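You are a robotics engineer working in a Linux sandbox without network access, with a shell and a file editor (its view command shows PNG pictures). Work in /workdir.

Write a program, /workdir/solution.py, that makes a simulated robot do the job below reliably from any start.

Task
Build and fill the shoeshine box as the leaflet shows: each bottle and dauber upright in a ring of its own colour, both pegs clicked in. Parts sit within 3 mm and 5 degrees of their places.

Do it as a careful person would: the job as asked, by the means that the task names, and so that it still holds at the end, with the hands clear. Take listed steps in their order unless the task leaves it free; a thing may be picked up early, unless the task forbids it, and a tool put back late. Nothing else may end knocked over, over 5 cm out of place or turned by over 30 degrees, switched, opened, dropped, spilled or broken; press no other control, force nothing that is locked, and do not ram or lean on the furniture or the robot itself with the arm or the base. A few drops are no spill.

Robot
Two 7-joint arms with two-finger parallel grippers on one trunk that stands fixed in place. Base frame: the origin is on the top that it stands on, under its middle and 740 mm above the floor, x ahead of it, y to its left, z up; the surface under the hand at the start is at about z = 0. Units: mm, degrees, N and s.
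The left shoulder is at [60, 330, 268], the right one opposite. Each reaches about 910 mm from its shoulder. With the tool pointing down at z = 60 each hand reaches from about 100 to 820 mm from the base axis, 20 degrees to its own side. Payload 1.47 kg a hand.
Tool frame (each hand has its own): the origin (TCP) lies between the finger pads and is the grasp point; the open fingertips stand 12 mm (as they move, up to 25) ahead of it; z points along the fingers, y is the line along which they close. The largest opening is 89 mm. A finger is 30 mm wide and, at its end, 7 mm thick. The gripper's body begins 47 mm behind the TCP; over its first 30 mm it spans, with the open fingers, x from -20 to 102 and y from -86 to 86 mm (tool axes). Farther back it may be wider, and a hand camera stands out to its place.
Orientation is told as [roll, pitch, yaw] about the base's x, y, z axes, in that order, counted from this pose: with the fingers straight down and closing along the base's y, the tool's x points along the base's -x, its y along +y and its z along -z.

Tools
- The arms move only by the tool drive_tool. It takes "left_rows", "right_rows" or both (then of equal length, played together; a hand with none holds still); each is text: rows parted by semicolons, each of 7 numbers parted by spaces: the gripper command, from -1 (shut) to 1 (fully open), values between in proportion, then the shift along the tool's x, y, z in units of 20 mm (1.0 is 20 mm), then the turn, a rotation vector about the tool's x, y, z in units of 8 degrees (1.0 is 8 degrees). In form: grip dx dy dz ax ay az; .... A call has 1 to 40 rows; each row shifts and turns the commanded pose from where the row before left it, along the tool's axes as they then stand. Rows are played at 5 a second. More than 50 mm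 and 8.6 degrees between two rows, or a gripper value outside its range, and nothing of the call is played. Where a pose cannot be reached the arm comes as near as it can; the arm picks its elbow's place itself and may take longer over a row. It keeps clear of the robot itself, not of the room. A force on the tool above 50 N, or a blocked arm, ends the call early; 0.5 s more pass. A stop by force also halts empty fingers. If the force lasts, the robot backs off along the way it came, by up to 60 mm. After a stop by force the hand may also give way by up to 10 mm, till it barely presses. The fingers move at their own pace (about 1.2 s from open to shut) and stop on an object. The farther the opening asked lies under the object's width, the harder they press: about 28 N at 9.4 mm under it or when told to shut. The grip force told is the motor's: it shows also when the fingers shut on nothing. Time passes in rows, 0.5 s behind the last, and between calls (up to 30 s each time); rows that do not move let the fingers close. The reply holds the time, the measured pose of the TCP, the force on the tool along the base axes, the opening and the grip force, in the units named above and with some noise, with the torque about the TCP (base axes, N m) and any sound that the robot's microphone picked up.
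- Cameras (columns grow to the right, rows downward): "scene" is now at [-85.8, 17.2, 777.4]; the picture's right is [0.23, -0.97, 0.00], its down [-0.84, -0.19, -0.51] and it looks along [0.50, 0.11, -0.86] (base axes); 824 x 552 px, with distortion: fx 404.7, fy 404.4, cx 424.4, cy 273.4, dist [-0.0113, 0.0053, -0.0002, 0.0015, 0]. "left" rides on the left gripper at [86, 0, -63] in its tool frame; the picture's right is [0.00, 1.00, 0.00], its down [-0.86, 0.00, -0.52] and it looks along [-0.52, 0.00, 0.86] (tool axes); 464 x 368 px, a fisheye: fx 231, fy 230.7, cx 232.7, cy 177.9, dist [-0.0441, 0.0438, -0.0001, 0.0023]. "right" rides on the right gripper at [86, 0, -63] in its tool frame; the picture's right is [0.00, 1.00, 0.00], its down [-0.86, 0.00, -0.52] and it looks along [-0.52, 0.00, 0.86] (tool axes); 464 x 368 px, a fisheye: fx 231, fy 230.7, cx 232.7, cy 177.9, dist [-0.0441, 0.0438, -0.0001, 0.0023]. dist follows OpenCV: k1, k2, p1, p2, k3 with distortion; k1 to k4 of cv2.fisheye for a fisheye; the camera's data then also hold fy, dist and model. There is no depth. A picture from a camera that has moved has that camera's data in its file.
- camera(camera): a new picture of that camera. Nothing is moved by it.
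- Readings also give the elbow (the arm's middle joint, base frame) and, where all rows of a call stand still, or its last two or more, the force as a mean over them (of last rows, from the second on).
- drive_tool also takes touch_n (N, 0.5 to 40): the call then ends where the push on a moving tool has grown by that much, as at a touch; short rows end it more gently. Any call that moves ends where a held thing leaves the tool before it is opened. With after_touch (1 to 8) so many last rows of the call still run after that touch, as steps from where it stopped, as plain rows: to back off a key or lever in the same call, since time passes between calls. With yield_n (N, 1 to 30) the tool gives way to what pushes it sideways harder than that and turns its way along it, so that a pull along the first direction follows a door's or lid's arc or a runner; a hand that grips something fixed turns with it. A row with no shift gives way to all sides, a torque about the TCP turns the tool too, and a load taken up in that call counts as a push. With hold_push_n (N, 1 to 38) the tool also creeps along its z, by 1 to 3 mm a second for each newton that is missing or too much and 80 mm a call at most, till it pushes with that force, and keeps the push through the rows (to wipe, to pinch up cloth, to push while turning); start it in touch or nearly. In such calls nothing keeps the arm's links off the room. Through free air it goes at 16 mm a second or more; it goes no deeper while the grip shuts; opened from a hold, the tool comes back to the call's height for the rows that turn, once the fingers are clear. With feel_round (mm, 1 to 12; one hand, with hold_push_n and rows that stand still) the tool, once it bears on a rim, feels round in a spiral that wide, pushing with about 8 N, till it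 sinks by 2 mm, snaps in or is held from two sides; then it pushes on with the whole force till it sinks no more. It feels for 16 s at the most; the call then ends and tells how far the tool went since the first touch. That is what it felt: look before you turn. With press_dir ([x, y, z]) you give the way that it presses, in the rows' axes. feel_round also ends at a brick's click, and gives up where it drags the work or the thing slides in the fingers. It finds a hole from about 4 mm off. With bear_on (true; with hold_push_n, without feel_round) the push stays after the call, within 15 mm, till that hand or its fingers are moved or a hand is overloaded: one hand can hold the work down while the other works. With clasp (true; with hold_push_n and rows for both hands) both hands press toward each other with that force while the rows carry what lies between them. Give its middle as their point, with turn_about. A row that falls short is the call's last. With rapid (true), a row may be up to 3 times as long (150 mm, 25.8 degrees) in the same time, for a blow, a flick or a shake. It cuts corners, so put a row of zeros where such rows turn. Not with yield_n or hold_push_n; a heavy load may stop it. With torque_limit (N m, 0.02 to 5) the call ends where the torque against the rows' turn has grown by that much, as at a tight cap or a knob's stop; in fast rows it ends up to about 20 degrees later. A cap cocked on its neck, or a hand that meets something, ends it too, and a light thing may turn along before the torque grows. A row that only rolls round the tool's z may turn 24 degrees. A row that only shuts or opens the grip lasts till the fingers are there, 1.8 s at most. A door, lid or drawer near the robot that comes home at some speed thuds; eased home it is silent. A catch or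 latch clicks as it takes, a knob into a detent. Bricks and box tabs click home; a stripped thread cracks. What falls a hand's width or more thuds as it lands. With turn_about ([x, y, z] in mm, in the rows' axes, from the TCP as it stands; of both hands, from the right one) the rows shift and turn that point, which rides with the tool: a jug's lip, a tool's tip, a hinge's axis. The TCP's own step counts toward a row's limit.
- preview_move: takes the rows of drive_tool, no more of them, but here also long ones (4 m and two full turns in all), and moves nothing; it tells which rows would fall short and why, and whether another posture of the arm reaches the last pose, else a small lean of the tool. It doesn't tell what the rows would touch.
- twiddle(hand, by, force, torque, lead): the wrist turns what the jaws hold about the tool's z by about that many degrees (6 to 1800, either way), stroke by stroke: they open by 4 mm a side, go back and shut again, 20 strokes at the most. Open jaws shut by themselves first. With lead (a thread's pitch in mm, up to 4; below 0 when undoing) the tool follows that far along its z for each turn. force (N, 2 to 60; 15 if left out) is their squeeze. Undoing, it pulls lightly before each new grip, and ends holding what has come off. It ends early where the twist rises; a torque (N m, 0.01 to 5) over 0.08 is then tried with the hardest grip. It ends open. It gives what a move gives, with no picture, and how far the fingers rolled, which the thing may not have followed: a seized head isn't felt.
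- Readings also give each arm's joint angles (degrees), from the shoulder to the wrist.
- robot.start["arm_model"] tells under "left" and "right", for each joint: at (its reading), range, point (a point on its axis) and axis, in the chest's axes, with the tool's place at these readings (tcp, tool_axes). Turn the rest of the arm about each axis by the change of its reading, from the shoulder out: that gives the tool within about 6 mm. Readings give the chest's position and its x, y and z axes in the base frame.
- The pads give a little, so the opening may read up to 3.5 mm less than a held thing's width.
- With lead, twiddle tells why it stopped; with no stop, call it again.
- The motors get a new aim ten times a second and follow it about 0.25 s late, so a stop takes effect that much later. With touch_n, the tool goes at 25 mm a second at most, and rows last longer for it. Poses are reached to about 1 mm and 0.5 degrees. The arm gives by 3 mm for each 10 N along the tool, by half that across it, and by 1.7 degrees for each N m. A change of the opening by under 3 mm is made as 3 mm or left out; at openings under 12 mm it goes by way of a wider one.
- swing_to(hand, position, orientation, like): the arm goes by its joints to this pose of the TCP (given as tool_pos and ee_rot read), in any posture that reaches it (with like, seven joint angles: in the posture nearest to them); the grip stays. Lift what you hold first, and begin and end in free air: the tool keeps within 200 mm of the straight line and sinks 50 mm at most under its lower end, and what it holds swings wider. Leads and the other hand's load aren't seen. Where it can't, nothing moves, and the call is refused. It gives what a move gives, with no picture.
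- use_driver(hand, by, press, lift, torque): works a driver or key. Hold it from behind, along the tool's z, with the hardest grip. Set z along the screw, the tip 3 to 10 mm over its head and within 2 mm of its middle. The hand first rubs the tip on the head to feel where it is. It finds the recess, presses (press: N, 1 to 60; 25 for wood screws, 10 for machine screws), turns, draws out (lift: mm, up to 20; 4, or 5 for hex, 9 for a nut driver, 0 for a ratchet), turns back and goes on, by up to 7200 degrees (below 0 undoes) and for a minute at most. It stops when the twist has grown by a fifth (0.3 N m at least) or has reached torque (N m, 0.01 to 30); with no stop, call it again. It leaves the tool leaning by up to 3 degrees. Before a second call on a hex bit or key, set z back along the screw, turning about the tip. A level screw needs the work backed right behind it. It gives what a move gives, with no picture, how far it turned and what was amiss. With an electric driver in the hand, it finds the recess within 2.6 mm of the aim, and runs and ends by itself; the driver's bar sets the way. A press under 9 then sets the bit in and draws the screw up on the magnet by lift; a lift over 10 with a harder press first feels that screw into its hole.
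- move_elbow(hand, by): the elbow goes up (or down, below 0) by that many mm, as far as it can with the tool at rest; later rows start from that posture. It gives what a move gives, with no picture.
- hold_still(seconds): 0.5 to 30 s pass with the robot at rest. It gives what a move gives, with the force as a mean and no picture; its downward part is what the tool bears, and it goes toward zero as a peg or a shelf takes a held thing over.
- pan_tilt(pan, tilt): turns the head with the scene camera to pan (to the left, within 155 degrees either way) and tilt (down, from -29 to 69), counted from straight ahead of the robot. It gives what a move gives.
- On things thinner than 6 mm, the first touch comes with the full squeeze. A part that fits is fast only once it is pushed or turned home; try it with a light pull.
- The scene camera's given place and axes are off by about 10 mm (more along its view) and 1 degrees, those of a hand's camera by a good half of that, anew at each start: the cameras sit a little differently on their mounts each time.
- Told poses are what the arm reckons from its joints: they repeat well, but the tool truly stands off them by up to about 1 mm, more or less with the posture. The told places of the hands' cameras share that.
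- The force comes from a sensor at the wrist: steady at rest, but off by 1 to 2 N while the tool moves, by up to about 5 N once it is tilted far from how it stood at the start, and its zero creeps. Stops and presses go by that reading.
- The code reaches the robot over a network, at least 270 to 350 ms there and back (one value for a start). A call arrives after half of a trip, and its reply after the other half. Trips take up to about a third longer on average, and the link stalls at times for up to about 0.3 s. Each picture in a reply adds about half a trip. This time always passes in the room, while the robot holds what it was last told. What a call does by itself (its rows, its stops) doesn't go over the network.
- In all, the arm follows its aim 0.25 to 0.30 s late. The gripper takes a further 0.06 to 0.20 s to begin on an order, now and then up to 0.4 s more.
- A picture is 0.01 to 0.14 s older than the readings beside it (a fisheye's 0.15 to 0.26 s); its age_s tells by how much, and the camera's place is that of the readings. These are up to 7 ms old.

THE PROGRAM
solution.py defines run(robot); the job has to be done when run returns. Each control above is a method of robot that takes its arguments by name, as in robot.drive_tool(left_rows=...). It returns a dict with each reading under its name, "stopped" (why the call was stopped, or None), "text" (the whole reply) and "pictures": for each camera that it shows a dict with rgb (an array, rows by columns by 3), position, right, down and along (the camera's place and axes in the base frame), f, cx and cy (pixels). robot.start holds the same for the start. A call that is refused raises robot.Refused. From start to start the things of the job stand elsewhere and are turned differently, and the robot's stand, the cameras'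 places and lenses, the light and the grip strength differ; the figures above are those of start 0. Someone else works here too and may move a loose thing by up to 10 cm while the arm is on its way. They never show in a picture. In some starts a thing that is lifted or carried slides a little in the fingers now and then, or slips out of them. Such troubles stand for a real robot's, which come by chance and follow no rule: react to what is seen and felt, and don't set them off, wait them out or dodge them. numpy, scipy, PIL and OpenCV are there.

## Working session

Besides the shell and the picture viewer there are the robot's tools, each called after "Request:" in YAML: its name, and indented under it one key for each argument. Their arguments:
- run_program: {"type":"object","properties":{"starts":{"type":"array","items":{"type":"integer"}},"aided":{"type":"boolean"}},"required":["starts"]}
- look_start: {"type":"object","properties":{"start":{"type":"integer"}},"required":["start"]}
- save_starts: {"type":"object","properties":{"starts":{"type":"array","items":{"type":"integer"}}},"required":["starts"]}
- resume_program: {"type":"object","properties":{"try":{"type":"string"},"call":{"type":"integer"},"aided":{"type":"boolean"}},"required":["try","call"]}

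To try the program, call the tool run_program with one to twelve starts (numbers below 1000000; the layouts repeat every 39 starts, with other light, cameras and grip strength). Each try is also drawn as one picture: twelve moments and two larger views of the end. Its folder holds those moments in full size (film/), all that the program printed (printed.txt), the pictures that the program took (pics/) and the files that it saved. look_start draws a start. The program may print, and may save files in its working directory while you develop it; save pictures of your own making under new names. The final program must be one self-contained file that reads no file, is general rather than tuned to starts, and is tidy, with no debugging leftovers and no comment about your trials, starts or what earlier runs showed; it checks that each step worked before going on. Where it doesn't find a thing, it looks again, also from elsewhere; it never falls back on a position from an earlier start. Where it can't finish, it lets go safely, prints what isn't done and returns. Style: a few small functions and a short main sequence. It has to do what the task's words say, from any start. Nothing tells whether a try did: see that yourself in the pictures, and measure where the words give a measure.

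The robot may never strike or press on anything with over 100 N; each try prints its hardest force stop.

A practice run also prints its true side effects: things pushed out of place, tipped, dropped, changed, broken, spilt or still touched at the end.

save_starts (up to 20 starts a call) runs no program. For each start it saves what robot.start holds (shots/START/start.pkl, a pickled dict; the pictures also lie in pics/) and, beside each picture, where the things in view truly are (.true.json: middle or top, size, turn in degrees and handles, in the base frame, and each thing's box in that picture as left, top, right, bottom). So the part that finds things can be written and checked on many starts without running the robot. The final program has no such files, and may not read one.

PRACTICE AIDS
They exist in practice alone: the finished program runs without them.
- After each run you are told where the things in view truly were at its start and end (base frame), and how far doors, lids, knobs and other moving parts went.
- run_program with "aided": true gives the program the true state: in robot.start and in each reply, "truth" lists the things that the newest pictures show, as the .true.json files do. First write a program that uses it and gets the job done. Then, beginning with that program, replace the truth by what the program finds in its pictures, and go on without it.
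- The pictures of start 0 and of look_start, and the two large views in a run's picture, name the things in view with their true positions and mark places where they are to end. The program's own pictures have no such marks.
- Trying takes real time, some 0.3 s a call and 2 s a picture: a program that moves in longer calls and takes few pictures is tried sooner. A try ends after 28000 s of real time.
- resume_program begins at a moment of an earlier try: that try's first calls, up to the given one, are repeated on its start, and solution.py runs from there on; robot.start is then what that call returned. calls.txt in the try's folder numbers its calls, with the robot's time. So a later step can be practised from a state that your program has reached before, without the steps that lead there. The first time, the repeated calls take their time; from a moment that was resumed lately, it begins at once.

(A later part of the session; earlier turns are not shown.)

```bash
cd /workdir; cat src/f_job.py
```

```text
# ---------------------------------------------------------------- the job

VIEWS = [(330, 560, 380, 40, -15), (470, 300, 400, 0, -20), (400, 0, 380, -10, -10), (200, 30, 380, -90, -10),
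         (330, 130, 380, 90, -10), (150, 620, 360, 85, -10)]
PARK = (290, 710, 360, 60, 0)
OFFERS = {side: [pose(390, 0, 210, roll=45 * side) @ pose(pitch=flip) @ pose(z=-25) for flip in (0, 180)] for side in (1, -1)}
SWEEPS = {'board': 9.5, 'plate': 5, 'bar': 4.5}
WIGGLES = [(4, (2.5, 0, 0)), (5, (0, 1.2, 0)), (8, (1, .7, 0))]
NUDGES = [*circle(0, 0, 0, 1.3, 6), *circle(0, 0, 0, 2.6, 8), (0, 0, 0)]
SLIPS = ([pose(z=z, pitch=tilt) for z, tilt in product((0, 8), (0, 8, -8, 16, -16, 24, -24))]
         + [pose(x) for x in (8, -8, 16, -16)] + [pose(pitch=tilt) for tilt in (32, -32, 40, -40, 48, -48)])
LET_GO = {'board': 14, 'plate': 4, 'bottle': 10, 'dauber': 10, 'bar': 4, 'peg': 13, 'rest': 4}  # this far above home at most
PRESSES = {'peg': (32, 40, 40), 'board': (10, 20, 30)}
GIVE = .25  # how far arm and pads yield sideways for each newton
REVIEWS = 12
LIKELY, SURE = 1.4, 2.1
ON_TABLE, IN_HAND, EDGE_ON = (3, 3, .7, 0, 0, 2), (.7, 1, 4, 1, 2, 1), (.3, 1, .3, .5, .3, 1)


def way_in(kind, side):
    """Steps (x, y, z, yaw, pitch, roll) from a seat: a place to look from, then the way to the seat's rim.

    Long things pass between the frame's ends at a slant, and land with one edge low.
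    """
    steps = {'board': [(0, -32, 145, 18 * side), (0, -32, 65, 18 * side), (0, -7, 63, 0, 0, -7)],
             'plate': [(0, 0, 145, 0, 12 * side), (0, 0, 58, 0, 12 * side), (0, -2.5, 31, 0, 0, -2)],
             'bar': [(0, 60 * side, 30), (0, 0, 30), (0, -2, 18, 0, 0, -3)],
             'rest': [(0, 65 * side, 24), (0, 0, 22)], 'peg': [(0, 0, 36), (0, 0, 32)]}
    return [pose(*step) for step in steps.get(kind, [(0, 0, 42), (0, 0, 38)])]


class Failed(Exception):
    pass


def check(trouble):
    if trouble:
        raise Failed(trouble)


class Job:
    def __init__(self, robot):
        self.arms = [Arm(robot, 'left', 1), Arm(robot, 'right', -1)]
        self.built, self.about = [Thing('frame', None)], [Thing('leaflet', None), Thing('block', None)]
        self.loose = ([Thing(kind, None) for kind in ('plate', 'rest', 'bar', 'board', 'board')]
                      + [Thing(kind, None, colour) for kind, colour in product(RING_Y, COLOURS)]
                      + [Thing('peg', None), Thing('peg', None)])
        self.last = None

    def known(self, but=None):
        return [t for t in self.built + self.about + self.loose if t is not but and t.pose is not None]

    def part(self, kind):
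        return next(t for t in self.built + self.loose + self.about if t.kind == kind)

    def shift_box(self, motion):
        for part in self.built:
            part.pose = motion @ part.pose

    def seats(self, thing):
        """The part that takes this thing, and the free places for it in that part's axes."""
        base = self.part('plate' if thing.kind in RING_Y else 'bar' if thing.kind in ('peg', 'rest') else 'frame')
        if base not in self.built:
            return base, []
        if thing.kind in RING_Y:
            return base, [pose(RING_X[COLOURS.index(thing.colour)], RING_Y[thing.kind], -25.5)]
        toe = 180 * (thing.kind == 'rest' and base.pose[:3, 0] @ self.part('plate').pose[:3, 0] < 0)
        places = {'board': [pose(0, 68, 12), pose(0, -68, 12, 180)], 'plate': [pose(0, 0, 37.5, yaw) for yaw in (0, 180)],
                  'bar': [pose(0, 0, 126.5)], 'peg': [pose(x, 0, -4) for x in (-134, 134)], 'rest': [pose(0, 0, 23.5, toe)]}
        return base, [T for T in places[thing.kind]
                      if all(norm((t.pose - base.pose @ T)[:3, 3]) > 20 for t in self.built if t.kind == thing.kind)]

    def goals(self, thing):
        base, places = self.seats(thing)
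        return [base.pose @ T @ pose(z=8 * (thing.kind == 'peg')) for T in places]

    def spots(self, thing, rest, yaws):
        """Free places on the table, if possible those from which an arm can bring the thing to its seat."""
        def handy(T):
            return plan(self.arms, Thing(thing.kind, T), top_grips(thing.kind), self.goals(thing), others).worth > 3

        others = self.known(thing)
        free = free_spots(thing, others, rest, yaws)
        return [*islice(filter(handy, free), 6)] or free[:6]

    def standing_spots(self, thing):
        return self.spots(thing, pose(), [0] if thing.kind in ROUND else range(0, 360, 45))

    def lying_spots(self, thing):
        return self.spots(thing, FALLEN[thing.kind], range(0, 360, 45)) if thing.kind in FALLEN else []

    def any_spots(self, thing):
        lowest = placed(thing.pose, thing.shape.lines[:, :3])[:, 2].min()
        return free_spots(thing, self.known(thing), pose(*-thing.middle()[:2], -lowest) @ thing.pose, range(0, 360, 45))

    # ------------------------------------------------------------ looking

    def park(self, but=None):
        for arm in self.arms:
            if arm is not but and norm(between(arm.tool, arm.own(*PARK))) > 20:
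                check(arm.travel(arm.own(*PARK)))

    def look_around(self):
        self.park()
        pictures = []
        for arm in self.arms:
            for view in VIEWS:
                check(arm.swing(arm.own(*view)) or arm.fingers(89))
                pictures.append(arm.look().balance())
            check(arm.swing(arm.own(*PARK)))
        return pictures

    def look_closer(self, thing):
        def clear(T):
            hidden = any(t.hides(middle[None], (T @ CAMERA)[:3, 3])[0] for t in self.known(thing))
            return not hidden and T[2, 3] > 115 and arm.ease(T, 89, self.known()) > 5

        middle, views = thing.middle(), []
        arm = self.arms[int(middle[1] < 0)]
        for twist in 120, 60, 0, -60, -120:
            views += [*filter(clear, (downward(*middle, arm.bearing(thing.pose) + twist, lean) @ pose(30, 0, -back)
                                      for back, lean in product((130, 200), (0, -20, 20))))][:1]
        self.park(but=arm)
        return [arm.look().balance() for T in views[::1 + len(views) // 5] if not (arm.travel(T) or arm.move(T, pace=25))]

    def survey(self):
        """Find everything as it stands at the start, and how the hands' cameras sit on their mounts."""
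        pictures = self.look_around()
        marks = [self.part(kind) for kind in ('frame', 'plate', 'rest')]
        for thing in marks:
            spot(thing, pictures, self.known())
        for arm in self.arms:
            own = [p for p in pictures if p.mount is arm.mount]
            fit(dict.fromkeys(marks, (10, 10, 0, 0, 0, 5)), own, (), (14, 6, 4, 3, 2), (5, 5, 6, 1, 1, 1))
            for picture in own:
                picture.frame(89).balance()
        leaflet = self.part('leaflet')
        spot(leaflet, pictures, self.known(), (400, 900, -800, 800))
        fit({leaflet: (10, 10, 10, 2, 2, 5)}, pictures, self.known(), (14, 6, 3))
        self.about.append(Thing('overhang', leaflet.pose))
        for thing in self.loose[2:5] + [self.part('block')] + self.loose[5:]:
            if not find(thing, pictures, self.known(thing)):
                thing.pose = None
            elif thing.kind == 'board':
                self.about.append(Thing('rack', thing.pose))

    def review(self):
        """Look at everything again, and search for what is no longer where it was."""
        pictures, frame = self.look_around(), copy(self.part('frame'))
        if fit({frame: ON_TABLE}, pictures, self.known(self.part('frame')), (8, 4, 3, 2))[0] < .45:
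            find(frame, pictures, [t for t in self.known() if t not in self.built])
            frame.pose = frame.pose @ pose(yaw=180 * (frame.pose[:3, 0] @ self.part('frame').pose[:3, 0] < 0))
        self.shift_box(frame.pose @ inv(self.part('frame').pose))
        hunches = {}
        for thing in self.loose:
            before, seen = thing.pose, find(thing, pictures, self.known(thing))
            unmoved = seen and before is not None and before[2, 2] > .9 and norm((thing.pose - before)[:3, 3]) < 6
            if thing is self.last or not unmoved:
                hunches[thing], thing.pose = [T for T in (before, thing.pose) if T is not None], None
        for thing in hunches:
            self.locate(thing, pictures, hunches[thing])

    def locate(self, thing, pictures, hunches):
        """Search for a thing, and go on to the next likely place till it is seen from close by."""
        decoys, best = [], (LIKELY, None)
        while len(decoys) < 3 and best[0] < SURE:
            area = TABLE if decoys else around([hunches[0][:3, 3], self.part('frame').middle()], 330)
            score = search(thing, pictures, self.known(thing) + decoys, hunches + self.goals(thing), area)
            near = around([thing.middle()], thing.shape.radius + 80)
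            score += search(thing, self.look_closer(thing) or pictures, self.known(thing), [thing.pose], near)
            best = max(best, (score, thing.pose), key=lambda b: b[0])
            decoys.append(Thing(thing.kind, thing.pose))
        thing.pose = best[1]

    def measure(self, arm, thing, picture):
        """Find how the thing lies in the hand, also where it has slid or swung between the fingers."""
        check(not arm.holds() and 'it has slipped out')
        slack, enough = (EDGE_ON, .4) if thing.kind == 'board' else (IN_HAND, .55 if thing.kind in ROUND else .7)
        thing.hinge = inv(arm.held) @ pose(z=15, pitch=np.degrees(np.arctan2(-arm.tool[2, 0], -arm.tool[2, 2])))
        expected = arm.tool @ arm.held
        best = .4, expected
        for slip in SLIPS:
            thing.pose = expected @ thing.hinge @ slip @ inv(thing.hinge)
            share = fit({thing: slack}, [picture], self.known(), (10, 6, 4, 3, 2))[0]
            best = max(best, (share - .15 * (slip is not SLIPS[0]), thing.pose), key=lambda b: b[0])
            if best[0] > enough:
                break
        thing.pose, arm.held = best[1], inv(arm.tool) @ best[1]

    def watch(self, arm, thing, base, pictures):
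        """Measure the held thing and, also in the earlier pictures, the part that takes it. Gives whether that is seen."""
        def fitted(reaches):
            seen = copy(base)
            return fit({seen: ON_TABLE}, pictures, others, reaches)[0] - .08 * (len(reaches) > 3), seen.pose

        picture, others = arm.look(), [t for t in self.known(thing) if t is not base]
        self.measure(arm, thing, picture)
        picture.open = picture.beside([thing])
        pictures.append(picture)
        share, T = max(fitted((6, 3, 2)), fitted((13, 6, 3, 2)), key=lambda f: f[0])
        if share > .3:
            self.shift_box(T @ inv(base.pose))
        return share > .3

    # ------------------------------------------------------------ taking and setting down

    def take(self, arm, thing, grip):
        T, again, self.last = thing.pose @ grip.tool, thing is self.last, thing
        arm.opening, arm.pinch = grip.width + grip.spare, grip.width
        check(arm.travel(backed(T), T) or arm.move(pose(z=max(10, 95 - T[2, 3])) @ backed(T)))
        if fit({thing.level(): ON_TABLE}, [arm.look()], self.known(), (16, 6, 3, 2))[0] < .42:
            thing.pose = T @ inv(grip.tool)
            check(not again and 'it is not seen where it was')
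        if arm.lower(thing.pose @ grip.tool, 5, 5, [backed(thing.pose @ grip.tool)]) > 4:
            arm.barred.append(T)
            raise Failed('the hand does not get down to it')
        arm.fingers(0)
        if not -5 < arm.width - grip.width < 3:
            arm.fingers(grip.width + grip.spare)
            raise Failed('the fingers missed it')
        arm.held = inv(arm.tool) @ thing.pose

    def carry(self, arm, thing, places):
        """Bring the held thing to above the easiest of these places, and count it as there. Gives whether one is in reach."""
        ease, goal, turn = easiest(arm, thing.kind, places, arm.grip(), NARROW, self.known(thing))
        if ease <= 0:
            return False
        trouble = arm.travel(goal @ turn @ inv(arm.held))
        if trouble == OUT_OF_REACH:
            return self.carry(arm, thing, places)
        check(trouble)
        self.measure(arm, thing, arm.look())
        thing.pose = goal @ turn
        return True

    def set_down(self, arm, thing):
        """Put the held thing on a free place of the table: standing, or else lying, or else tilted as it was."""
        there = any(self.carry(arm, thing, spots(thing)) for spots in (self.standing_spots, self.lying_spots, self.any_spots))
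        check(not there and 'there is no room to set it down')
        T = thing.pose @ inv(arm.held)
        check(arm.move(pose(z=45) @ T, pace=30))
        left = arm.lower(pose(z=-1) @ T, 3, 2)
        check(arm.fingers(arm.pinch + WIDE) or arm.rise() or left > 6 and 'it touched down early')

    def drag(self, thing):
        """Draw a thing that no grip reaches to a better place, with the shut fingertips on top of it."""
        arm, route = plan_drag(self.arms, thing, self.known(thing))
        check(not arm and 'no hand reaches it')
        self.park(but=arm)
        check(arm.fingers(0) or arm.travel(*route) or arm.move(pose(z=50) @ route[0]))
        self.last = thing
        arm.barred.append(route[0])
        check(arm.lower(pose(z=-6) @ route[0], 3) < 1 and 'it is not felt there')
        arm.wipe(*[arm.tool] * 3, route[-1] @ inv(route[0]) @ arm.tool, pace=4)
        check(arm.move(pose(z=20) @ arm.tool, pace=5) or 'it had to be drawn clear first')

    def hand_over(self, giver, board):
        """Tilt a board that lay flat, high over the table, for the other hand to take by its upper edge and go on with."""
        check(not self.carry(giver, board, OFFERS[giver.side]) and 'it cannot be handed over')
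        check(giver.move(board.pose @ inv(giver.held)))
        if board.pose[2, 2] < 0:
            board.pose = board.pose @ pose(z=board.shape.height, roll=180)
        taker, things = self.arms[giver.side > 0], self.known() + [Thing('hand', giver.tool)]
        for goals, go_on in (self.goals, self.put), (self.standing_spots, self.set_down):
            best = plan([taker], board, top_grips('board'), goals(board), things)
            if best.arm:
                self.take(*best[1:])
                giver.fingers(giver.pinch + WIDE)
                self.park(but=taker)
                return go_on(taker, board)
        raise Failed('the other hand does not reach it')

    # ------------------------------------------------------------ putting in

    def approach(self, arm, thing):
        """Carry the held thing to above its easiest seat. Gives that seat, the thing's turn there and the way in."""
        def route(way):
            return [goal @ step @ turn @ inv(arm.held) for step in (*way, pose())]

        base, _ = self.seats(thing)
        ease, goal, turn = easiest(arm, thing.kind, self.goals(thing), arm.grip(), NARROW, self.known(thing))
        check(ease < -10 and OUT_OF_REACH)
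        way = max([way_in(thing.kind, side) for side in (1, -1)],
                  key=lambda way: sum(arm.ease(T, 20, self.about) for T in route(way)))
        trouble = arm.travel(*route(way))
        if trouble == OUT_OF_REACH:
            return self.approach(arm, thing)
        check(trouble)
        return base, inv(base.pose) @ goal @ pose(z=-8 * (thing.kind == 'peg')), turn, way

    def sweep(self, arm, thing, seat, unloaded):
        """Land with the low edge in the opening and wipe it to the far side, which brings the light box into line."""
        arm.wipe(*[arm.tool] * 8, pose(*seat[:3, 1] * SWEEPS[thing.kind]) @ arm.tool)
        felt = inv(seat) @ pose(*GIVE * (arm.force - unloaded)[:2]) @ arm.tool @ arm.held
        self.shift_box(seat @ pose(felt[0, 3], felt[1, 3] - .7, yaw=wrapped(2 * yaw_of(felt)) / 2) @ inv(seat))
        return felt[2, 3]

    def sink(self, arm, thing, home):
        """Lower the held thing till the tool is at home, feeling for the opening. Gives whether it got there."""
        def aside(shift):
            return pose(*self.part('frame').pose[:3, :3] @ shift)

        aim = pose(z=-2) @ home
        arm.lower(aim, 4)
        for attempt in WIGGLES if thing.kind in SWEEPS else [3, 4] if thing.kind == 'peg' else NUDGES:
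            if arm.tool[2, 3] - home[2, 3] < LET_GO[thing.kind]:
                break
            if thing.kind in SWEEPS:
                force, shift = attempt
                arm.wipe(aside(shift) @ arm.tool, inv(aside(shift)) @ arm.tool, *[arm.tool] * 5, force=force)
            elif thing.kind == 'peg':
                arm.wipe(arm.tool, force=9, feel_round=attempt)
                arm.lower(pose(z=aim[2, 3] - arm.tool[2, 3]) @ arm.tool, 6)
            else:
                lifted = pose(z=arm.tool[2, 3] - aim[2, 3] + 3) @ aim
                arm.move(pose(z=3) @ arm.tool, aside(attempt) @ lifted, aside(attempt) @ aim, pace=3.5, touch_n=5)
        return arm.tool[2, 3] - home[2, 3] < LET_GO[thing.kind]

    def insert(self, arm, thing, base, seat, turn, way):
        """One attempt, from high above, to bring the held thing into its seat. Gives whether it is seen there."""
        def over(step):
            return base.pose @ seat @ step @ turn @ inv(arm.held)

        pictures = []
        for steps in way[:1], way[1:]:
            check(not self.watch(arm, thing, base, pictures) and len(pictures) == 2 and 'the box is not seen')
            unloaded = arm.force
            arm.move(*map(over, steps), pace=5, touch_n=5)
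            if norm((arm.tool - over(steps[-1]))[:3, 3]) > 6:
                return False
        if thing.kind in SWEEPS:
            depth = self.sweep(arm, thing, base.pose @ seat, unloaded)
            arm.move(over(pose(z=depth)), pace=2)
        if self.sink(arm, thing, over(pose())):
            self.watch(arm, thing, base, [])
            return apart(thing.shape, base.pose @ seat @ turn, thing.pose) < LET_GO[thing.kind] + 3

    def put(self, arm, thing):
        for _ in range(3):
            base, seat, turn, way = self.approach(arm, thing)
            if self.insert(arm, thing, base, seat, turn, way):
                check(arm.fingers(arm.pinch + NARROW) or arm.rise())
                return self.done(thing, base.pose @ seat @ turn)
            check(arm.move(pose(z=25) @ arm.tool, pace=8) or not arm.holds() and 'it has slipped out')
        raise Failed('it does not go in')

    def press(self, thing, home):
        """Press a thing that sits in its seat with the shut fingertips, till it clicks or is felt to be at home."""
        _, arm, (T,) = fingertips(self.arms, [placed(home, [0, 0, thing.shape.height])], self.known(thing))
        self.park(but=arm)
        check(arm.fingers(0) or arm.travel(T) or arm.move(pose(z=20) @ T))
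        for force in PRESSES[thing.kind]:
            left = arm.lower(pose(z=-20) @ T, force, 2.5) - 20
            if abs(left) < 2.7 or arm.reply.get('heard') == 'snap':
                return check(arm.rise())
            check(left < 0 and 'it is not felt in its seat' or arm.move(pose(z=left + 4) @ T, pace=5))
        raise Failed('it does not go home')

    def done(self, thing, T):
        if thing.kind in PRESSES:
            self.press(thing, T)
        if thing.kind == 'board':
            self.part('frame').join(thing, T)
        thing.pose = T
        self.loose.remove(thing)
        self.built.append(thing)

    # ------------------------------------------------------------ the steps

    def advance(self, things):
        """Bring one of these things to its seat, or else to where it is easier to take."""
        for thing in things:
            base, seats = self.seats(thing)
            for T in [base.pose @ seat @ turn for seat in seats for turn in turns(thing.kind)]:
                if apart(thing.shape, T, thing.pose) < (LET_GO['peg'] if thing.kind == 'peg' else 5):
                    return self.done(thing, T)
        aside = (lambda board: OFFERS[1] + OFFERS[-1]) if thing.kind == 'board' else self.lying_spots
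        for kinds, goals in ([top_grips], self.goals), ([top_grips, side_grips], self.standing_spots), ([side_grips], aside):
            best = max((plan(self.arms, t, [g for grips in kinds for g in grips(t.kind)], goals(t), self.known()) for t in things),
                       key=lambda p: p.worth)
            if best.arm:
                break
        _, arm, thing, grip = best
        if not arm:
            return self.drag(thing)
        self.park(but=arm)
        self.take(arm, thing, grip)
        if thing.kind == 'board' and goals == aside:
            self.hand_over(arm, thing)
        elif goals == self.goals:
            self.put(arm, thing)
        else:
            self.set_down(arm, thing)

    def free_hands(self):
        for arm in self.arms:
            if arm.holds():
                self.park(but=arm)
                self.set_down(arm, self.last)
            check(arm.rise())

    def build(self, kind):
        """Put in all things of a kind, looking again after each trouble. Gives whether they are all in."""
        upset, reviews = any(t.pose is None for t in self.loose), 0
        for _ in range(40):
            todo = [t for t in self.loose if t.kind == kind]
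            if not todo or reviews + upset > REVIEWS:
                return not todo
            try:
                reviews += upset
                self.free_hands()
                if upset:
                    self.review()
                upset, found = False, [t for t in todo if t.pose is not None]
                check(not found and 'it is not found')
                self.advance(found)
            except Failed as failure:
                upset = upset or str(failure) != OUT_OF_REACH
                print(f'{kind}: {failure}')

    def finish(self):
        """Let go, take the hands away and tell what is left."""
        try:
            self.free_hands()
            self.park()
        except Failed as failure:
            print(f'the hands are not parked: {failure}')
        print('not done: ' + ', '.join(map(str, self.loose)) if self.loose else 'the box is built and filled')


def run(robot):
    job = Job(robot)
    job.survey()
    for kind in 'board', 'plate', 'bottle', 'dauber', 'bar', 'peg', 'rest':
        if not job.build(kind):
            break
    job.finish()
```

```bash
cd /workdir; cat src/d_arm.py src/e_plan.py
```

```text
# ---------------------------------------------------------------- arms

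CRUISE = 290
WRIST = 247  # behind the TCP
OUT_OF_REACH = 'out of reach'


class Arm:
    def __init__(self, robot, name, side):
        self.robot, self.name, self.side, self.model = robot, name, side, robot.start['arm_model'][name]
        self.chest = pose(*robot.start['chest position'])
        self.shoulder = placed(self.chest, self.model['point'][0])
        self.mount, self.opening, self.barred = np.eye(4), 89, []
        self.held = self.pinch = None
        self.read(robot.start)

    def read(self, reply):
        own = {key[len(self.name) + 1:]: value for key, value in reply.items() if key.startswith(self.name)}
        self.tool = pose(*own['tool_pos'], *own['ee_rot'][::-1]) @ pose(pitch=180)
        self.joints, self.force = np.array(own['joint angles']), np.array(own['wrist_force'])
        self.width, self.reply = own['grip_width'], reply
        return reply['stopped']

    def chain(self, joints):
        """The tool's pose, and a point and the axis of each joint, at these angles."""
        T, points, axes = self.chest, [], []
        for point, axis, turn in zip(self.model['point'], np.array(self.model['axis']), joints - self.model['at']):
            points.append(placed(T, point))
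            axes.append(T[:3, :3] @ axis)
            T = T @ screw(np.r_[point, axis * turn]) @ screw(np.r_[np.negative(point), 0, 0, 0])
        return T @ np.r_[np.c_[np.transpose(self.model['tool_axes']), self.model['tcp']], [[0, 0, 0, 1]]], points, axes

    def own(self, x, y, z, yaw, lean):
        """A pose that is given for the left arm, on this arm's side."""
        return downward(x, self.side * y, z, self.side * yaw, lean)

    def bearing(self, T):
        x, y, _ = T[:3, 3] - self.shoulder
        return np.degrees(np.arctan2(y, x))

    def twist(self, T):
        return wrapped(yaw_of(T) - self.bearing(T))

    def posture(self, T):
        """Joint angles that give this pose with the elbow straight above."""
        joints = np.array([-self.side * self.bearing(T), -10, 0, 120, 0, 70, self.side * self.twist(T)])
        free = [0, 1, 3, 4, 5, 6]
        for _ in range(30):
            tool, points, axes = self.chain(joints)
            miss = np.r_[T[:3, 3] - tool[:3, 3], 3.5 * tool[:3, :3] @ between(tool, T)[3:]]
            if norm(miss) < .1:
                break
            slope = np.c_[np.radians(np.cross(axes, tool[:3, 3] - points)), 3.5 * np.array(axes)].T[:, free]
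            step = np.linalg.solve(slope.T @ slope + .03 * np.eye(6), slope.T @ miss)
            joints[free] += step * min(1, 20 / abs(step).max())
        return joints

    def call(self, control, **arguments):
        """Gives why the call was stopped or refused, if it was."""
        try:
            return self.read(control(**arguments))
        except self.robot.Refused:
            return OUT_OF_REACH

    def swing(self, T):
        turn = Rotation.from_matrix((T @ pose(pitch=180))[:3, :3]).as_euler('xyz', degrees=True)
        return self.call(self.robot.swing_to, hand=self.name, position=T[:3, 3].tolist(),
                         orientation=turn.tolist(), like=self.posture(T).tolist())

    def rows(self, route, pace):
        steps = []
        for way in map(between, (self.tool, *route), route):
            count = int(max(norm(way[:3]) / pace, norm(way[3:]) / min(pace, 7))) + 1
            steps += [between(screw(way * k / count), screw(way * (k + 1) / count)) for k in range(count)]
        rows = [' '.join(f'{v:.5f}' for v in (self.opening / 44.5 - 1, *step[:3] / 20, *step[3:] / 8)) for step in steps]
        return [{self.name + '_rows': '; '.join(rows[k:k + 40])} for k in range(0, len(rows), 40)]

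    def move(self, *route, pace=45, **options):
        """Go straight through these poses, by pace mm a row."""
        for rows in self.rows(route, pace):
            if stopped := self.call(self.robot.drive_tool, **rows, **options):
                return stopped

    def lower(self, T, force, pace=3, via=()):
        """Go gently towards a pose till something resists. Gives how far above it the tool has stopped."""
        self.move(*via, T, pace=pace, touch_n=force)
        return self.tool[2, 3] - T[2, 3]

    def wipe(self, *route, force=4, pace=.6, **options):
        """Go slowly through these poses, pushing down all the way and sinking in where it can."""
        return self.move(*route, pace=pace, hold_push_n=force, press_dir=(-self.tool[2, :3]).tolist(), **options)

    def fingers(self, opening):
        self.opening = opening
        return self.move(self.tool)

    def holds(self):
        return self.opening == 0 and self.width > 4

    def grip(self):
        return Grip(inv(self.held), self.pinch)

    def rise(self):
        return self.move(backed(self.tool), above(backed(self.tool))) if self.tool[2, 3] < CRUISE - 10 else None

    def hub(self, T, bearings=(-50, 45), least=290):
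        """The pose like T from which the arm can swing clear of the mast, its own column and the leaflet."""
        bearing = self.bearing(T)
        safe = self.side * np.clip(self.side * bearing, *bearings)
        reach = np.clip(norm(T[:2, 3] - self.shoulder[:2]), least, 420)
        hub = pose(*self.shoulder[:2], CRUISE + 15, safe) @ pose(reach, yaw=-bearing)
        hub[:3, :3] = hub[:3, :3] @ T[:3, :3]
        return downward(*hub[:2, 3], CRUISE + 90, yaw_of(hub)) if steep(T) else hub

    def travel(self, *route):
        """Go high over the table to a place above this route, if the hand can follow it from there."""
        T, stopped = route[-1], self.rise()
        if not stopped and (steep(self.tool) or norm((self.hub(self.tool) - self.tool)[:2, 3]) > 30):
            stopped = self.move(self.hub(self.tool))
        stopped = stopped or self.swing(self.hub(T))
        if not stopped and abs(self.bearing(self.tool) - self.bearing(T)) > 8:
            stopped = self.swing(self.hub(T, (-120, 120), 220))
        if stopped == OUT_OF_REACH or not stopped and not self.reaches(above(route[0]), *route):
            self.barred.append(T)
            return OUT_OF_REACH
        return stopped or self.move(above(route[0]))

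    def reaches(self, *route):
        return 'every row is in reach' in self.robot.preview_move(**self.rows(route, 45)[0])

    def span(self, T):
        """How far the wrist is from the shoulder."""
        arm = placed(T, [0, 0, -WRIST]) - self.shoulder
        return np.hypot(arm @ T[:3, 2], norm(np.cross(arm, T[:3, 2])) - 76)

    def ease(self, T, opening, things):
        """The room in mm that the hand has at T, less something for a cramped or stretched arm."""
        spheres = moved(T, hand_balls(opening))
        lowest = (spheres[:, 2] - spheres[:, 3]).min()
        if lowest < -1 or T[2, 2] > -.4:
            return -99
        near, far, twist = self.span(T), self.span(above(T)), abs(self.twist(T))
        *knuckles, wrist = placed(T, [[0, 25, -40], [0, -25, -40], [0, 0, -WRIST]])[:, :2]
        own = norm(knuckles - self.shoulder[:2], axis=1).min()
        other = norm([*knuckles, wrist] - self.shoulder[:2] * [1, -1], axis=1).min()
        cramped = steep(T) and (wrist[0] < 120 or norm(wrist - self.shoulder[:2]) < 210)
        barred = any(abs(between(T, B)).max() < 10 for B in self.barred)
        if barred or cramped or near < 100 or far > 630 or twist > 160 or own < 116 or other < 180:
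            return -99
        strain = np.maximum([150 - near, far - 590, twist - 135, 4 * (140 - own), 260 - other], 0).sum()
        return min(clearance(spheres, things), 4 * (lowest + 1)) - strain / 12

    def look(self):
        """A picture, placed by the last reading of the tool, which has to be at rest."""
        data = self.robot.camera(camera=self.name)['pictures'][self.name]
        return Picture({**data, 'position': (self.tool @ CAMERA)[:3, 3]}, self.mount).frame(round(self.width))


def above(T):
    return pose(z=max(CRUISE - T[2, 3], 0)) @ T


def backed(T):
    """The pose from which the open fingers come down to T, within the plane between them."""
    up = np.cross(T[:3, 1], np.cross([0, 0, 1], T[:3, 1]))
    return pose(*30 * up / norm(up)) @ T


def steep(T):
    return T[2, 2] > -.8


def clearance(spheres, things, most=12):
    centres, radii = spheres[:, :3], spheres[:, 3]
    gaps = [distance.cdist(centres, MAST[:, :3]) - MAST[:, 3] - 10, distance.cdist(centres[:, :2], COLUMNS[[0, -1], :2]) - 66]
    least = min(most, (np.hstack(gaps).min(1) - radii).min())
    for thing in things:
        local = placed(inv(thing.pose), centres)
        near = (norm(local[:, :2], axis=1) - radii < thing.shape.radius + most) & (local[:, 2] - radii < thing.shape.height + most)
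        if near.any():
            least = min(least, (thing.shape.depth(local[near]).max(2).min(1) - radii[near]).min())
    return least


# ---------------------------------------------------------------- planning

PINCH = {  # where the fingers take each kind of standing thing, and its width there
    'board': ((0, 0, 33), 8), 'plate': ((0, -7, 17), 15.6), 'bottle': ((0, 0, 74), 29.7), 'dauber': ((0, 0, 70), 17.2),
    'bar': ((0, 0, 32.5), 13.6), 'peg': ((0, 0, 40.5), 17.8), 'rest': ((-20, 3.9, 12), 57),
}
WAISTS = {  # the same for fallen things (x is up, z runs along them), and how far the fingers reach below that place
    'bottle': [(pose(z=36), 35.6, 10), (pose(z=36), 35.6, 4)], 'dauber': [(pose(z=29), 23.6, 9)],
    'peg': [(pose(z=34), 17.8, 7), (pose(z=12), 7.7, 3.5)],
    'board': [(pose(x, 0, 25, 90, 0, 90), 50, dip) for x in (55, -55, 85, -85, 112, -112) for dip in (9, 2.5)],
}
WIDE, NARROW = 16, 8
Grip = namedtuple('Grip', 'tool width cost spare', defaults=[0, WIDE])  # the tool's pose is in the thing's own axes
Plan = namedtuple('Plan', 'worth arm thing grip')


def turns(kind):
    """The turns after which a thing looks the same."""
    return [pose(yaw=a) for a in range(0, 360, 15 if kind in ROUND else 180 if kind in ('board', 'bar') else 360)]


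def top_grips(kind):
    (x, y, z), width = PINCH[kind]
    yaws = {'plate': range(0, 360, 15), 'rest': (0, 180)}.get(kind, [0])
    shifts = range(-90, 91, 30) if kind == 'board' else [0]
    leans = range(-45, 46, 15) if kind in RING_Y else range(-30, 31, 15)
    for yaw, shift, lean in product(yaws, shifts, leans):
        slant = np.sin(np.radians(lean))
        on_pad = pose((12 if kind in RING_Y else -16) * slant, 0, 10 - 6 * abs(slant) - tip_ahead(width))
        cost = abs(lean) / 10 + abs(shift) / 20 + (kind == 'plate') * abs(yaw % 180 - 90) / 30
        yield Grip(downward(x + shift, y, z, yaw, lean) @ on_pad, width, cost)


def side_grips(kind):
    leans, rolls = (0, 30, -30, 45, -45), (0, 25, -25) if kind == 'board' else [0]
    for (waist, width, dip), lean, roll, yaw, spare in product(WAISTS.get(kind, []), leans, rolls, (0, 180), (WIDE, NARROW)):
        tips = waist @ pose(yaw=roll) @ pose(-dip - .42 * abs(roll), pitch=90 - lean) @ downward(15 * np.sign(lean), 0, 0, yaw)
        cost = abs(lean) / 15 + abs(roll) / 8 + abs(waist[0, 3]) / 50 - dip / 3 + (WIDE - spare) / 4
        yield Grip(tips @ pose(z=-tip_ahead(width)), width, cost, spare)


def easiest(arm, kind, poses, grip, spare, things):
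    """How easy this grip is at best, at which of these poses of the thing, and after which of its turns."""
    options = [(arm.ease(T @ turn @ grip.tool, round(grip.width + spare), things), T, turn)
               for T in poses for turn in turns(kind)]
    return max(options, key=lambda o: o[0] - abs(arm.twist(o[1] @ o[2] @ grip.tool)) / 400, default=(-99, None, None))


def plan(arms, thing, grips, goals, things):
    """The best arm and grip to bring a thing to one of these poses."""
    others, best = [t for t in things if t is not thing], Plan(-99, None, thing, None)
    for grip, arm in product(sorted(grips, key=lambda g: g.cost), arms):
        if best.worth > 13 - grip.cost:
            break
        taking, T, turn = easiest(arm, thing.kind, [thing.pose], grip, grip.spare, others)
        setting = easiest(arm, thing.kind, goals, grip, NARROW, others)[0] if taking > 0 else 0
        worth = min(taking, setting) + max(taking, setting) / 6 - grip.cost - norm(T[:2, 3] - arm.shoulder[:2]) / 1000
        if setting > 0 and worth > best.worth:
            best = Plan(worth, arm, thing, grip._replace(tool=turn @ grip.tool))
    return best


def fingertips(arms, points, others, leans=(0, 15, -15)):
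    """The best arm and pose to set the shut fingertips on these points, one after another. Gives its ease too."""
    def worth(arm, yaw, lean):
        route = [downward(*point, yaw, lean) @ pose(-11 * np.sign(lean), 0, -tip_ahead(0)) for point in points]
        ease = min(3, arm.span(route[-1]) - 135, *[arm.ease(T, 0, others) for T in route])
        return ease - abs(lean) / 15 - norm(between(arm.tool, route[0])) / 1000, arm, route

    return max((worth(*option) for option in product(arms, range(0, 360, 30), leans)), key=lambda w: w[0])


def room(thing, T, others, most):
    edges = thing.shape.lines[::len(thing.shape.lines) // 40, :4] * [1, 1, 1, 0]
    return clearance(moved(T, np.vstack([edges, edges * [1, 0, 0, 0] + [0, 0, thing.shape.height / 2, 0]])), others, most)


def plan_drag(arms, thing, others):
    """The best arm, and the route of its fingertips, to draw a fallen thing over the table to where a grip reaches it."""
    x, y, _ = thing.pose[:3, 2 * (thing.kind in ROUND)]
    heading, best = np.degrees(np.arctan2(y, x)), (-99, None, None)
    flat, now = pose(*thing.middle()[:2], yaw=heading) @ FALLEN.get(thing.kind, pose()), room(thing, thing.pose, others, 0)
    grips = [grip for grip in (*side_grips(thing.kind), *top_grips(thing.kind)) if grip.cost < 2]
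    ways = [(turn, 0) for turn in range(0, 360, 180 if thing.kind in ROUND else 15)] + [(0, 80), (180, -80)] * (thing.kind == 'board')
    for length, (turn, ahead) in product((35, 70, 110, 160), ways):
        top = placed(thing.pose, [ahead, 0, thing.shape.height / 2]) + [0, 0, 5]
        shifts = np.linspace(0, length * pose(yaw=heading + turn)[:3, 0], 9)
        if min(room(thing, pose(*shift) @ thing.pose, others, 0) for shift in shifts) > now - 2:
            ease, arm, route = fingertips(arms, top + shifts[::4], others, range(-30, 31, 15))
            T = pose(*shifts[-1]) @ flat
            after = plan(arms, Thing(thing.kind, T), grips, [T], others).worth
            worth = np.clip(after, -10, 6) + room(thing, T, others, 30) / 5 - length / 50
            if ease > 0 and worth > best[0]:
                best = worth, arm, route
    return best[1:]


def free_spots(thing, others, rest, yaws):
    """The poses on the table between the arms that leave the most room around the thing."""
    spots = [pose(x, y, yaw=yaw) @ rest for x, y, yaw in product(range(170, 480, 30), range(-240, 241, 30), yaws)]
    rooms = np.array([room(thing, T, others, 80) for T in spots])
    order = np.argsort([abs(T[1, 3]) / 20 for T in spots] - rooms)
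    return [spots[k] for k in order if rooms[k] > 5][:24]
```

```bash
cd /workdir; cat src/c_see.py
```

```text
# ---------------------------------------------------------------- seeing

CAMERA = pose(86.25, 0, -63, pitch=-31.17) @ pose(yaw=90)


class Thing:
    def __init__(self, kind, T, colour=None):
        self.kind, self.pose, self.colour, self.shape = kind, T, colour, SHAPES[kind]
        self.hinge = np.eye(4)

    def __str__(self):
        return f'{self.colour} {self.kind}' if self.colour else self.kind

    def middle(self):
        return placed(self.pose, [0, 0, self.shape.height / 2])

    def level(self):
        """Count the thing's steps from its middle, along the axes of the table."""
        self.hinge = inv(self.pose) @ pose(*self.middle())
        return self

    def join(self, part, T):
        """From now on count the edges of a part at T as this thing's own."""
        added = [placed(inv(self.pose) @ T, solid) for solid in part.shape.solids]
        self.shape = Shape(self.shape.solids + added, circles=self.shape.circles)

    def hides(self, points, eye):
        back = inv(self.pose)
        return self.shape.hides(placed(back, points), placed(back, eye))


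class Picture:
    """A hand camera's picture. Its mount is the correction that leads from the told place to the true one."""

    def __init__(self, data, mount):
        self.data, self.mount, self.rgb = data, mount, data['rgb']
        self.told = pose(*data['position'])
        self.told[:3, :3] = Rotation.from_matrix(np.c_[data['right'], data['down'], data['along']]).as_matrix()
        self.light = (self.rgb.astype(np.float32) / 255) ** 1.3

    @property
    def pose(self):
        return self.told @ self.mount

    def project(self, points):
        d = self.data
        x, y, z = np.moveaxis(placed(inv(self.pose), points), -1, 0)
        r = np.hypot(x, y) + 1e-9
        angle = np.minimum(np.arctan2(r, z), 1.5)
        scale = angle * np.polyval(np.r_[d['dist'][::-1], 1], angle ** 2) / r
        return np.stack([d['cx'] + d['f'] * x * scale, d['cy'] + d['fy'] * y * scale], -1)

    def frame(self, opening):
        """Mark where the picture shows neither the hand nor the dark rim of the lens."""
        self.open = np.zeros(self.rgb.shape[:2], np.uint8)
        cv2.circle(self.open, (int(self.data['cx']), int(self.data['cy'])), 236, 1, -1)
        self.open[:4] = self.open[-4:] = self.open[:, :4] = self.open[:, -4:] = 0
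        return self.leave_out(moved(self.told @ inv(CAMERA), hand_balls(opening)))

    def leave_out(self, spheres):
        local = placed(inv(self.pose), spheres[:, :3])
        ahead = local[:, 2] > spheres[:, 3] + 12
        size = 1.1 * self.data['f'] * np.arcsin(spheres[ahead, 3] / norm(local[ahead], axis=1)) + 3
        for (u, v), r in zip(self.project(spheres[ahead, :3]), size):
            cv2.circle(self.open, (int(u), int(v)), int(r), 0, -1)
        return self

    def balance(self):
        """Tints (red over green, green over blue, brightness) as they differ from the grey of the table."""
        self.leave_out(np.vstack([MAST, COLUMNS]))
        table = self.project(np.array(list(product(range(0, 700, 8), range(-600, 600, 8), [0]))))
        red, green, blue = np.log(cv2.GaussianBlur(self.rgb, (0, 0), .6).astype(np.float32) + 8).transpose(2, 0, 1)
        self.tints = np.dstack([red - green, green - blue, np.maximum(np.maximum(red, green), blue)])
        seen, grey = sample(self.tints, table[sample(self.open, table) > 0]), np.zeros(3)
        for _ in range(3):
            off = norm((seen - grey)[:, :2], axis=1)
            grey = np.median(seen[off <= np.quantile(off, .35)], axis=0)
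        self.tints -= np.float32(grey)
        self.likes = {}
        return self

    def like(self, material):
        """How much each pixel looks like this material."""
        if material not in self.likes:
            middle, spread = np.float32(MATERIALS[material])
            self.likes[material] = 1 / (1 + (((self.tints - middle) ** 2) @ spread ** -2) ** 3)
        return self.likes[material]

    def beside(self, things):
        """Where the picture shows none of these things."""
        free = self.open.copy()
        for thing in things:
            for solid in thing.shape.solids:
                corners = placed(thing.pose, np.vstack(solid))
                hull = cv2.convexHull(self.project(np.vstack(corners + corners[:, None]) / 2).round().astype(np.int32))
                cv2.fillConvexPoly(free, hull, 0)
                cv2.polylines(free, [hull], True, 0, 2)
        return free

    def match(self, thing, others, reach):
        """For points on the thing's edges: how their pixel moves with them, the gap to an edge, and its strength."""
        eye = self.pose[:3, 3]
        edges = thing.shape.edges(placed(inv(thing.pose), eye))
        points, ways = placed(thing.pose, edges[:, :3]), edges[:, 3:] @ thing.pose[:3, :3].T
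        pixels = self.project(points)
        seen = sample(self.open, pixels) > 0
        for other in others:
            if other is not thing:
                seen[seen] = ~other.hides(points[seen], eye)
        points, ways, pixels = points[seen], ways[seen], pixels[seen]
        slope = self.project(points[:, None] + np.eye(3)) - pixels[:, None]
        way = np.einsum('ni,nij->nj', ways, slope)
        way /= norm(way, axis=1, keepdims=True) + 1e-9
        across = way[:, ::-1] * [-1, 1]
        aside, ahead = [abs(a @ pixels.T - (a * pixels).sum(1, keepdims=True)) for a in (across, way)]
        lone = ~((aside > .5) & (aside < 3) & (ahead < 2.2)).any(1) | (reach > 3)
        gap, strength = self.nearest_edge(pixels[lone], way[lone], across[lone], reach)
        return points[lone], np.einsum('nij,nj->ni', slope[lone], across[lone]), gap, strength

    def nearest_edge(self, pixels, way, across, reach):
        steps = np.arange(-reach - 2, reach + 2.1, .5)
        line = pixels[:, None] + steps[:, None] * across[:, None]
        light = sum(sample(self.light, line + k * way[:, None], cv2.INTER_CUBIC) for k in (-1.2, 0, 1.2)) / 3
        light = light * 200 / (abs(light).mean((1, 2), keepdims=True) + 1e-3) ** .23
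        rise = norm(light[:, 4:] + light[:, 3:-1] - light[:, 1:-3] - light[:, :-4], axis=2) / 5
        steps, rows, expected = steps[3:-3], np.arange(len(pixels)), np.zeros(len(pixels))
        if reach > 4:
            shifts = np.array([s for s in product(steps[::2], repeat=2) if norm(s) <= steps[-1]])
            votes = np.minimum(rise, 20)[rows, np.rint(2 * (shifts @ across.T - steps[0])).astype(int) + 1].sum(1)
            expected = across @ shifts[np.argmax(votes * (1 - .1 * norm(shifts, axis=1) / reach))]
        peaks = (rise[:, 1:-1] >= rise[:, :-2]) & (rise[:, 1:-1] > rise[:, 2:])
        worth = peaks * np.sqrt(rise[:, 1:-1]) * np.exp(-((steps - expected[:, None]) / min(reach, 4)) ** 2)
        best = worth.argmax(1)
        a, b, c = rise[rows, best], rise[rows, best + 1], rise[rows, best + 2]
        gap = steps[best] + np.clip(.25 * (a - c) / (a - 2 * b + c - 1e-9), -.5, .5)
        return gap, np.clip((b - 4) / 10, 0, 1) * peaks[rows, best]


def sample(image, pixels, method=cv2.INTER_NEAREST):
    if not pixels.size:
        return np.zeros(pixels.shape[:-1] + image.shape[2:])
    values = cv2.remap(image, pixels.reshape(len(pixels), -1, 2).astype(np.float32), None, method)
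    return values.reshape(pixels.shape[:-1] + image.shape[2:])


def levers(T, points, pulls):
    """How the pulls at these points grow with a step of the body at pose T."""
    pulls = pulls @ T[:3, :3]
    return np.c_[pulls, np.radians(np.cross(placed(inv(T), points), pulls))]


def fit(slacks, pictures, others=(), reaches=(10, 4, 2, 2), mount_slack=(0,) * 6):
    """Move the things, each within its slack, till their edges lie on those in the pictures.

    Gives for each thing the share of its edges that were found there.
    """
    things = list(slacks)
    firmness = 1 / (np.concatenate([*slacks.values(), mount_slack]) + 1e-3) ** 2
    gone = np.zeros(len(firmness))
    for reach in reaches:
        blocks = []
        for picture, (k, thing) in product(pictures, enumerate(things)):
            points, pulls, gap, strength = picture.match(thing, {*things, *others}, reach)
            block = np.zeros((len(gap), len(gone)))
            block[:, 6 * k:6 * k + 6] = levers(thing.pose @ thing.hinge, points, pulls)
            block[:, -6:] = -levers(picture.pose, points, pulls)
            blocks.append((block, gap, strength, np.full(len(gap), k)))
        slope, gap, strength, owner = map(np.concatenate, zip(*blocks))
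        step = np.zeros(len(gone))
        for width in reach * np.array([1, .5, .25, .2, .2]):
            weighted = slope.T * strength / (1 + ((slope @ step - gap) / width) ** 2)
            step = np.linalg.solve(weighted @ slope + np.diag(firmness), weighted @ gap - firmness * gone)
        gone += step
        for thing, own in zip(things, step.reshape(-1, 6)):
            thing.pose = thing.pose @ thing.hinge @ screw(own) @ inv(thing.hinge)
        pictures[0].mount[:] = pictures[0].mount @ screw(step[-6:])
    found = (strength > .2) & (abs(slope @ step - gap) < 1)
    return [found[owner == k].sum() / max((owner == k).sum(), 25) for k in range(len(things))]


# ---------------------------------------------------------------- finding

MATERIALS = {  # the middle and the spread of their tints
    'oak': ((.31, .35, 0), (.13, .16, 1)), 'walnut': ((.33, .24, -.3), (.14, .17, 1)),
    'pine': ((.17, .33, .15), (.11, .15, .7)), 'brass': ((.25, .85, 0), (.22, .36, 1)),
    'paper': ((.05, .08, .5), (.12, .14, .33)), 'black': ((.02, 0, -1.2), (.13, .13, .9)),
    'brown': ((.37, .22, -.4), (.16, .17, .9)), 'red': ((.95, .03, 0), (.42, .17, 1)),
    'blue': ((-.24, -.48, -.2), (.25, .28, 1)),
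}
STANDING = {  # materials, or None for the thing's own colour, and the heights where they show
    'frame': (('walnut', 11), ('walnut', 125)), 'plate': (('pine', 7),), 'rest': (('walnut', 15), ('brass', 26)),
    'bar': (('oak', 23),), 'board': (('oak', 49),), 'block': (('pine', 31),), 'leaflet': (('paper', 8),),
    'bottle': ((None, 86), (None, 55)), 'dauber': ((None, 78), ('pine', 34)), 'peg': (('brass', 36),),
}
LYING = {  # the same for fallen things, and from where to where along the thing
    'bottle': ((None, 18, 42, 87), ('paper', 18, 17, 42), (None, 18, 0, 17)), 'peg': (('brass', 7),),
    'dauber': ((None, 12, 55, 86), ('pine', 12, 16, 55), ('black', 12, 0, 16)), 'board': (('oak', 7),),
}
FALLEN = {'bottle': pose(-44, 0, 17.8, pitch=90), 'dauber': pose(-43, 0, 11.8, pitch=90),
          'peg': pose(-20, 0, 3.8, pitch=80), 'board': pose(0, 25, 4, roll=90)}
COLOURS = ('black', 'brown', 'red', 'blue')
ROUND = ('bottle', 'dauber', 'peg')
YAWS = {'plate': range(0, 360, 4), 'rest': range(0, 360, 4), 'frame': range(0, 180, 3), 'bar': range(0, 180, 3),
        'board': range(0, 180, 2), 'block': range(0, 180, 10), 'leaflet': range(-30, 31, 2)}
TABLE = (-40, 800, -800, 800)
CELL = 2.5


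def layer(pictures, masks, material, z, area):
    """From above: how much the pictures agree that this material is at height z."""
    size = [int((area[k + 1] - area[k]) / CELL / 4) for k in (0, 2)]
    x, y = np.meshgrid(*[area[2 * k] + (np.arange(size[k]) * 4 + 1.5) * CELL for k in (0, 1)])
    total, views = 0, .4
    for picture, mask in zip(pictures, masks):
        pixels = cv2.resize(picture.project(np.dstack([x, y, z + 0 * x])), None, fx=4, fy=4)
        total, views = total + sample(mask * picture.like(material), pixels, cv2.INTER_LINEAR), views + sample(mask, pixels)
    return np.float32(total / views)


def stencil(shape, rest, z, low=0, high=999):
    """From above: weights for the resting shape's section at height z, and against a band around it."""
    reach = int(norm(placed(rest, shape.lines[:, :3])[:, :2], axis=1).max() / CELL) + 6
    x, y = np.meshgrid(*[np.arange(-reach, reach + 1) * CELL] * 2)
    own = placed(inv(rest), np.dstack([x, y, z + 0 * x]))
    inside = shape.contains(own) & (own[..., 2] > low) & (own[..., 2] < high)
    band = ndimage.binary_dilation(inside, iterations=5) & ~ndimage.binary_dilation(inside)
    return np.float32(inside / inside.sum() - band / band.sum())


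def spot(thing, pictures, known, area=TABLE, foot=0, fallen=False):
    """Put the thing where the pictures look most like it, apart from the known things. Gives the likeness."""
    rest, looks = (FALLEN[thing.kind], LYING[thing.kind]) if fallen else (pose(), STANDING[thing.kind])
    masks, best = [p.beside(known) for p in pictures], -1
    pairs = [(layer(pictures, masks, material or thing.colour, foot + where[0], area), stencil(thing.shape, rest, *where))
             for material, *where in looks]
    for yaw in YAWS.get(thing.kind, range(0, 360, 10) if fallen else [0]):
        turn = cv2.getRotationMatrix2D((len(pairs[0][1]) // 2,) * 2, -yaw, 1)
        score = np.mean([cv2.filter2D(seen, -1, cv2.warpAffine(weights, turn, weights.shape), borderType=cv2.BORDER_REPLICATE)
                         for seen, weights in pairs], axis=0)
        _, top, _, (u, v) = cv2.minMaxLoc(score)
        if top > best:
            best, thing.pose = top, pose(area[0] + u * CELL, area[2] + v * CELL, foot, yaw) @ rest
    return best


def find(thing, pictures, known):
    """Find a thing that stands on the table, or a board in its rack. Gives whether it is clearly seen there."""
    likeness = spot(thing, pictures, known, foot=6 * (thing.kind == 'board'))
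    share = fit({thing.level(): (10, 10, 0, 0, 0, 0 if thing.kind in ROUND else 5)}, pictures, known, (5, 3, 2))[0]
    return likeness + share + 2 * cover(thing, pictures) > (.75 if thing.kind == 'peg' else 1.25)


def cover(thing, pictures):
    """How much more the pictures show the thing's materials within its outline than just outside."""
    inside, outside = [0], [0]
    for picture in pictures:
        like = np.max([picture.like(m or thing.colour) for m, *_ in STANDING[thing.kind] + LYING.get(thing.kind, ())], axis=0)
        own = picture.open - picture.beside([thing])
        inside.append(like[own > 0])
        outside.append(like[cv2.dilate(own, np.ones((7, 7))) * picture.open > own])
    return np.hstack(inside).mean() - np.hstack(outside).mean()


def capped(thing, pictures, known):
    """How much the pictures show the thing's first material where it belongs, which tells its colour and its ends."""
    material, z = STANDING[thing.kind][0]
    points, likes = placed(thing.pose, [[0, 0, z - k] for k in (0, 3, 6, 9)]), [0]
    for picture in pictures:
        pixels, hidden = picture.project(points), np.any([t.hides(points, picture.pose[:3, 3]) for t in known], axis=0)
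        likes.append(sample(picture.like(material or thing.colour), pixels)[(sample(picture.open, pixels) > 0) & ~hidden])
    return np.hstack(likes).mean()


def around(points, margin):
    return np.clip(np.c_[np.min(points, 0) - margin, np.max(points, 0) + margin][:2].T, TABLE[::2], TABLE[1::2]).T.ravel()


def rated(thing, guess, pitch, roll, pictures, known):
    """Fit a thing freely from this guess, tilted so. Gives how well its edges and colours match, and its pose."""
    middle = pose(z=thing.shape.height / 2)
    thing.pose = guess @ middle @ pose(pitch=pitch, roll=roll) @ inv(middle)
    share = fit({thing.level(): (10, 10, 10, 15, 15, 10)}, pictures, known, (10, 6, 4, 4))[0]
    points = placed(thing.pose, thing.shape.lines[:, :3])
    parts = (points, 2.5), (.25 * points + .75 * thing.middle(), -1.5)
    inside = sum(t.shape.contains(placed(inv(t.pose), part), margin).mean() for t, (part, margin) in product(known, parts))
    sunk, in_robot = max(0, -points[:, 2].min()), clearance(np.r_[thing.middle(), 0][None], []) < -10
    colours = 2 * cover(thing, pictures) + capped(thing, pictures, known) - .5
    return share + colours - 2 * inside - sunk / 25 - in_robot, pose(z=sunk) @ thing.pose


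def search(thing, pictures, known, hunches, area):
    """Find a thing that may stand, lie or lean on something. Gives how well it matches there."""
    guesses, results = list(hunches), []
    for foot, fallen in product((0, 12, 46), {False, thing.kind in FALLEN}):
        spot(thing, pictures, [t for t in known if not foot or t.kind not in ('frame', 'plate', 'rack')], area, foot, fallen)
        guesses.append(thing.pose)
    for tilts in [(0, 0), (0, 180), (0, 25), (0, -25), (20, 0), (-20, 0)], [(0, 0), (0, 12), (0, -12), (0, 40), (0, -40)]:
        results += [rated(thing, T, *tilt, pictures, known) for T, tilt in product(guesses, tilts)]
        score, T = max(results, key=lambda r: r[0])
        guesses = [T]
    thing.pose = T @ pose(yaw=np.degrees(np.arctan2(T[2, 1], T[2, 0])) * (thing.kind in ROUND))
    if thing.kind == 'board' and thing.middle()[2] < 7.5:
        thing.pose = pose(*thing.middle()[:2], yaw=yaw_of(T)) @ FALLEN['board']
    elif thing.kind == 'board' and T[2, 2] < 0:
        thing.pose = T @ pose(z=thing.shape.height, roll=180)
    return score
```

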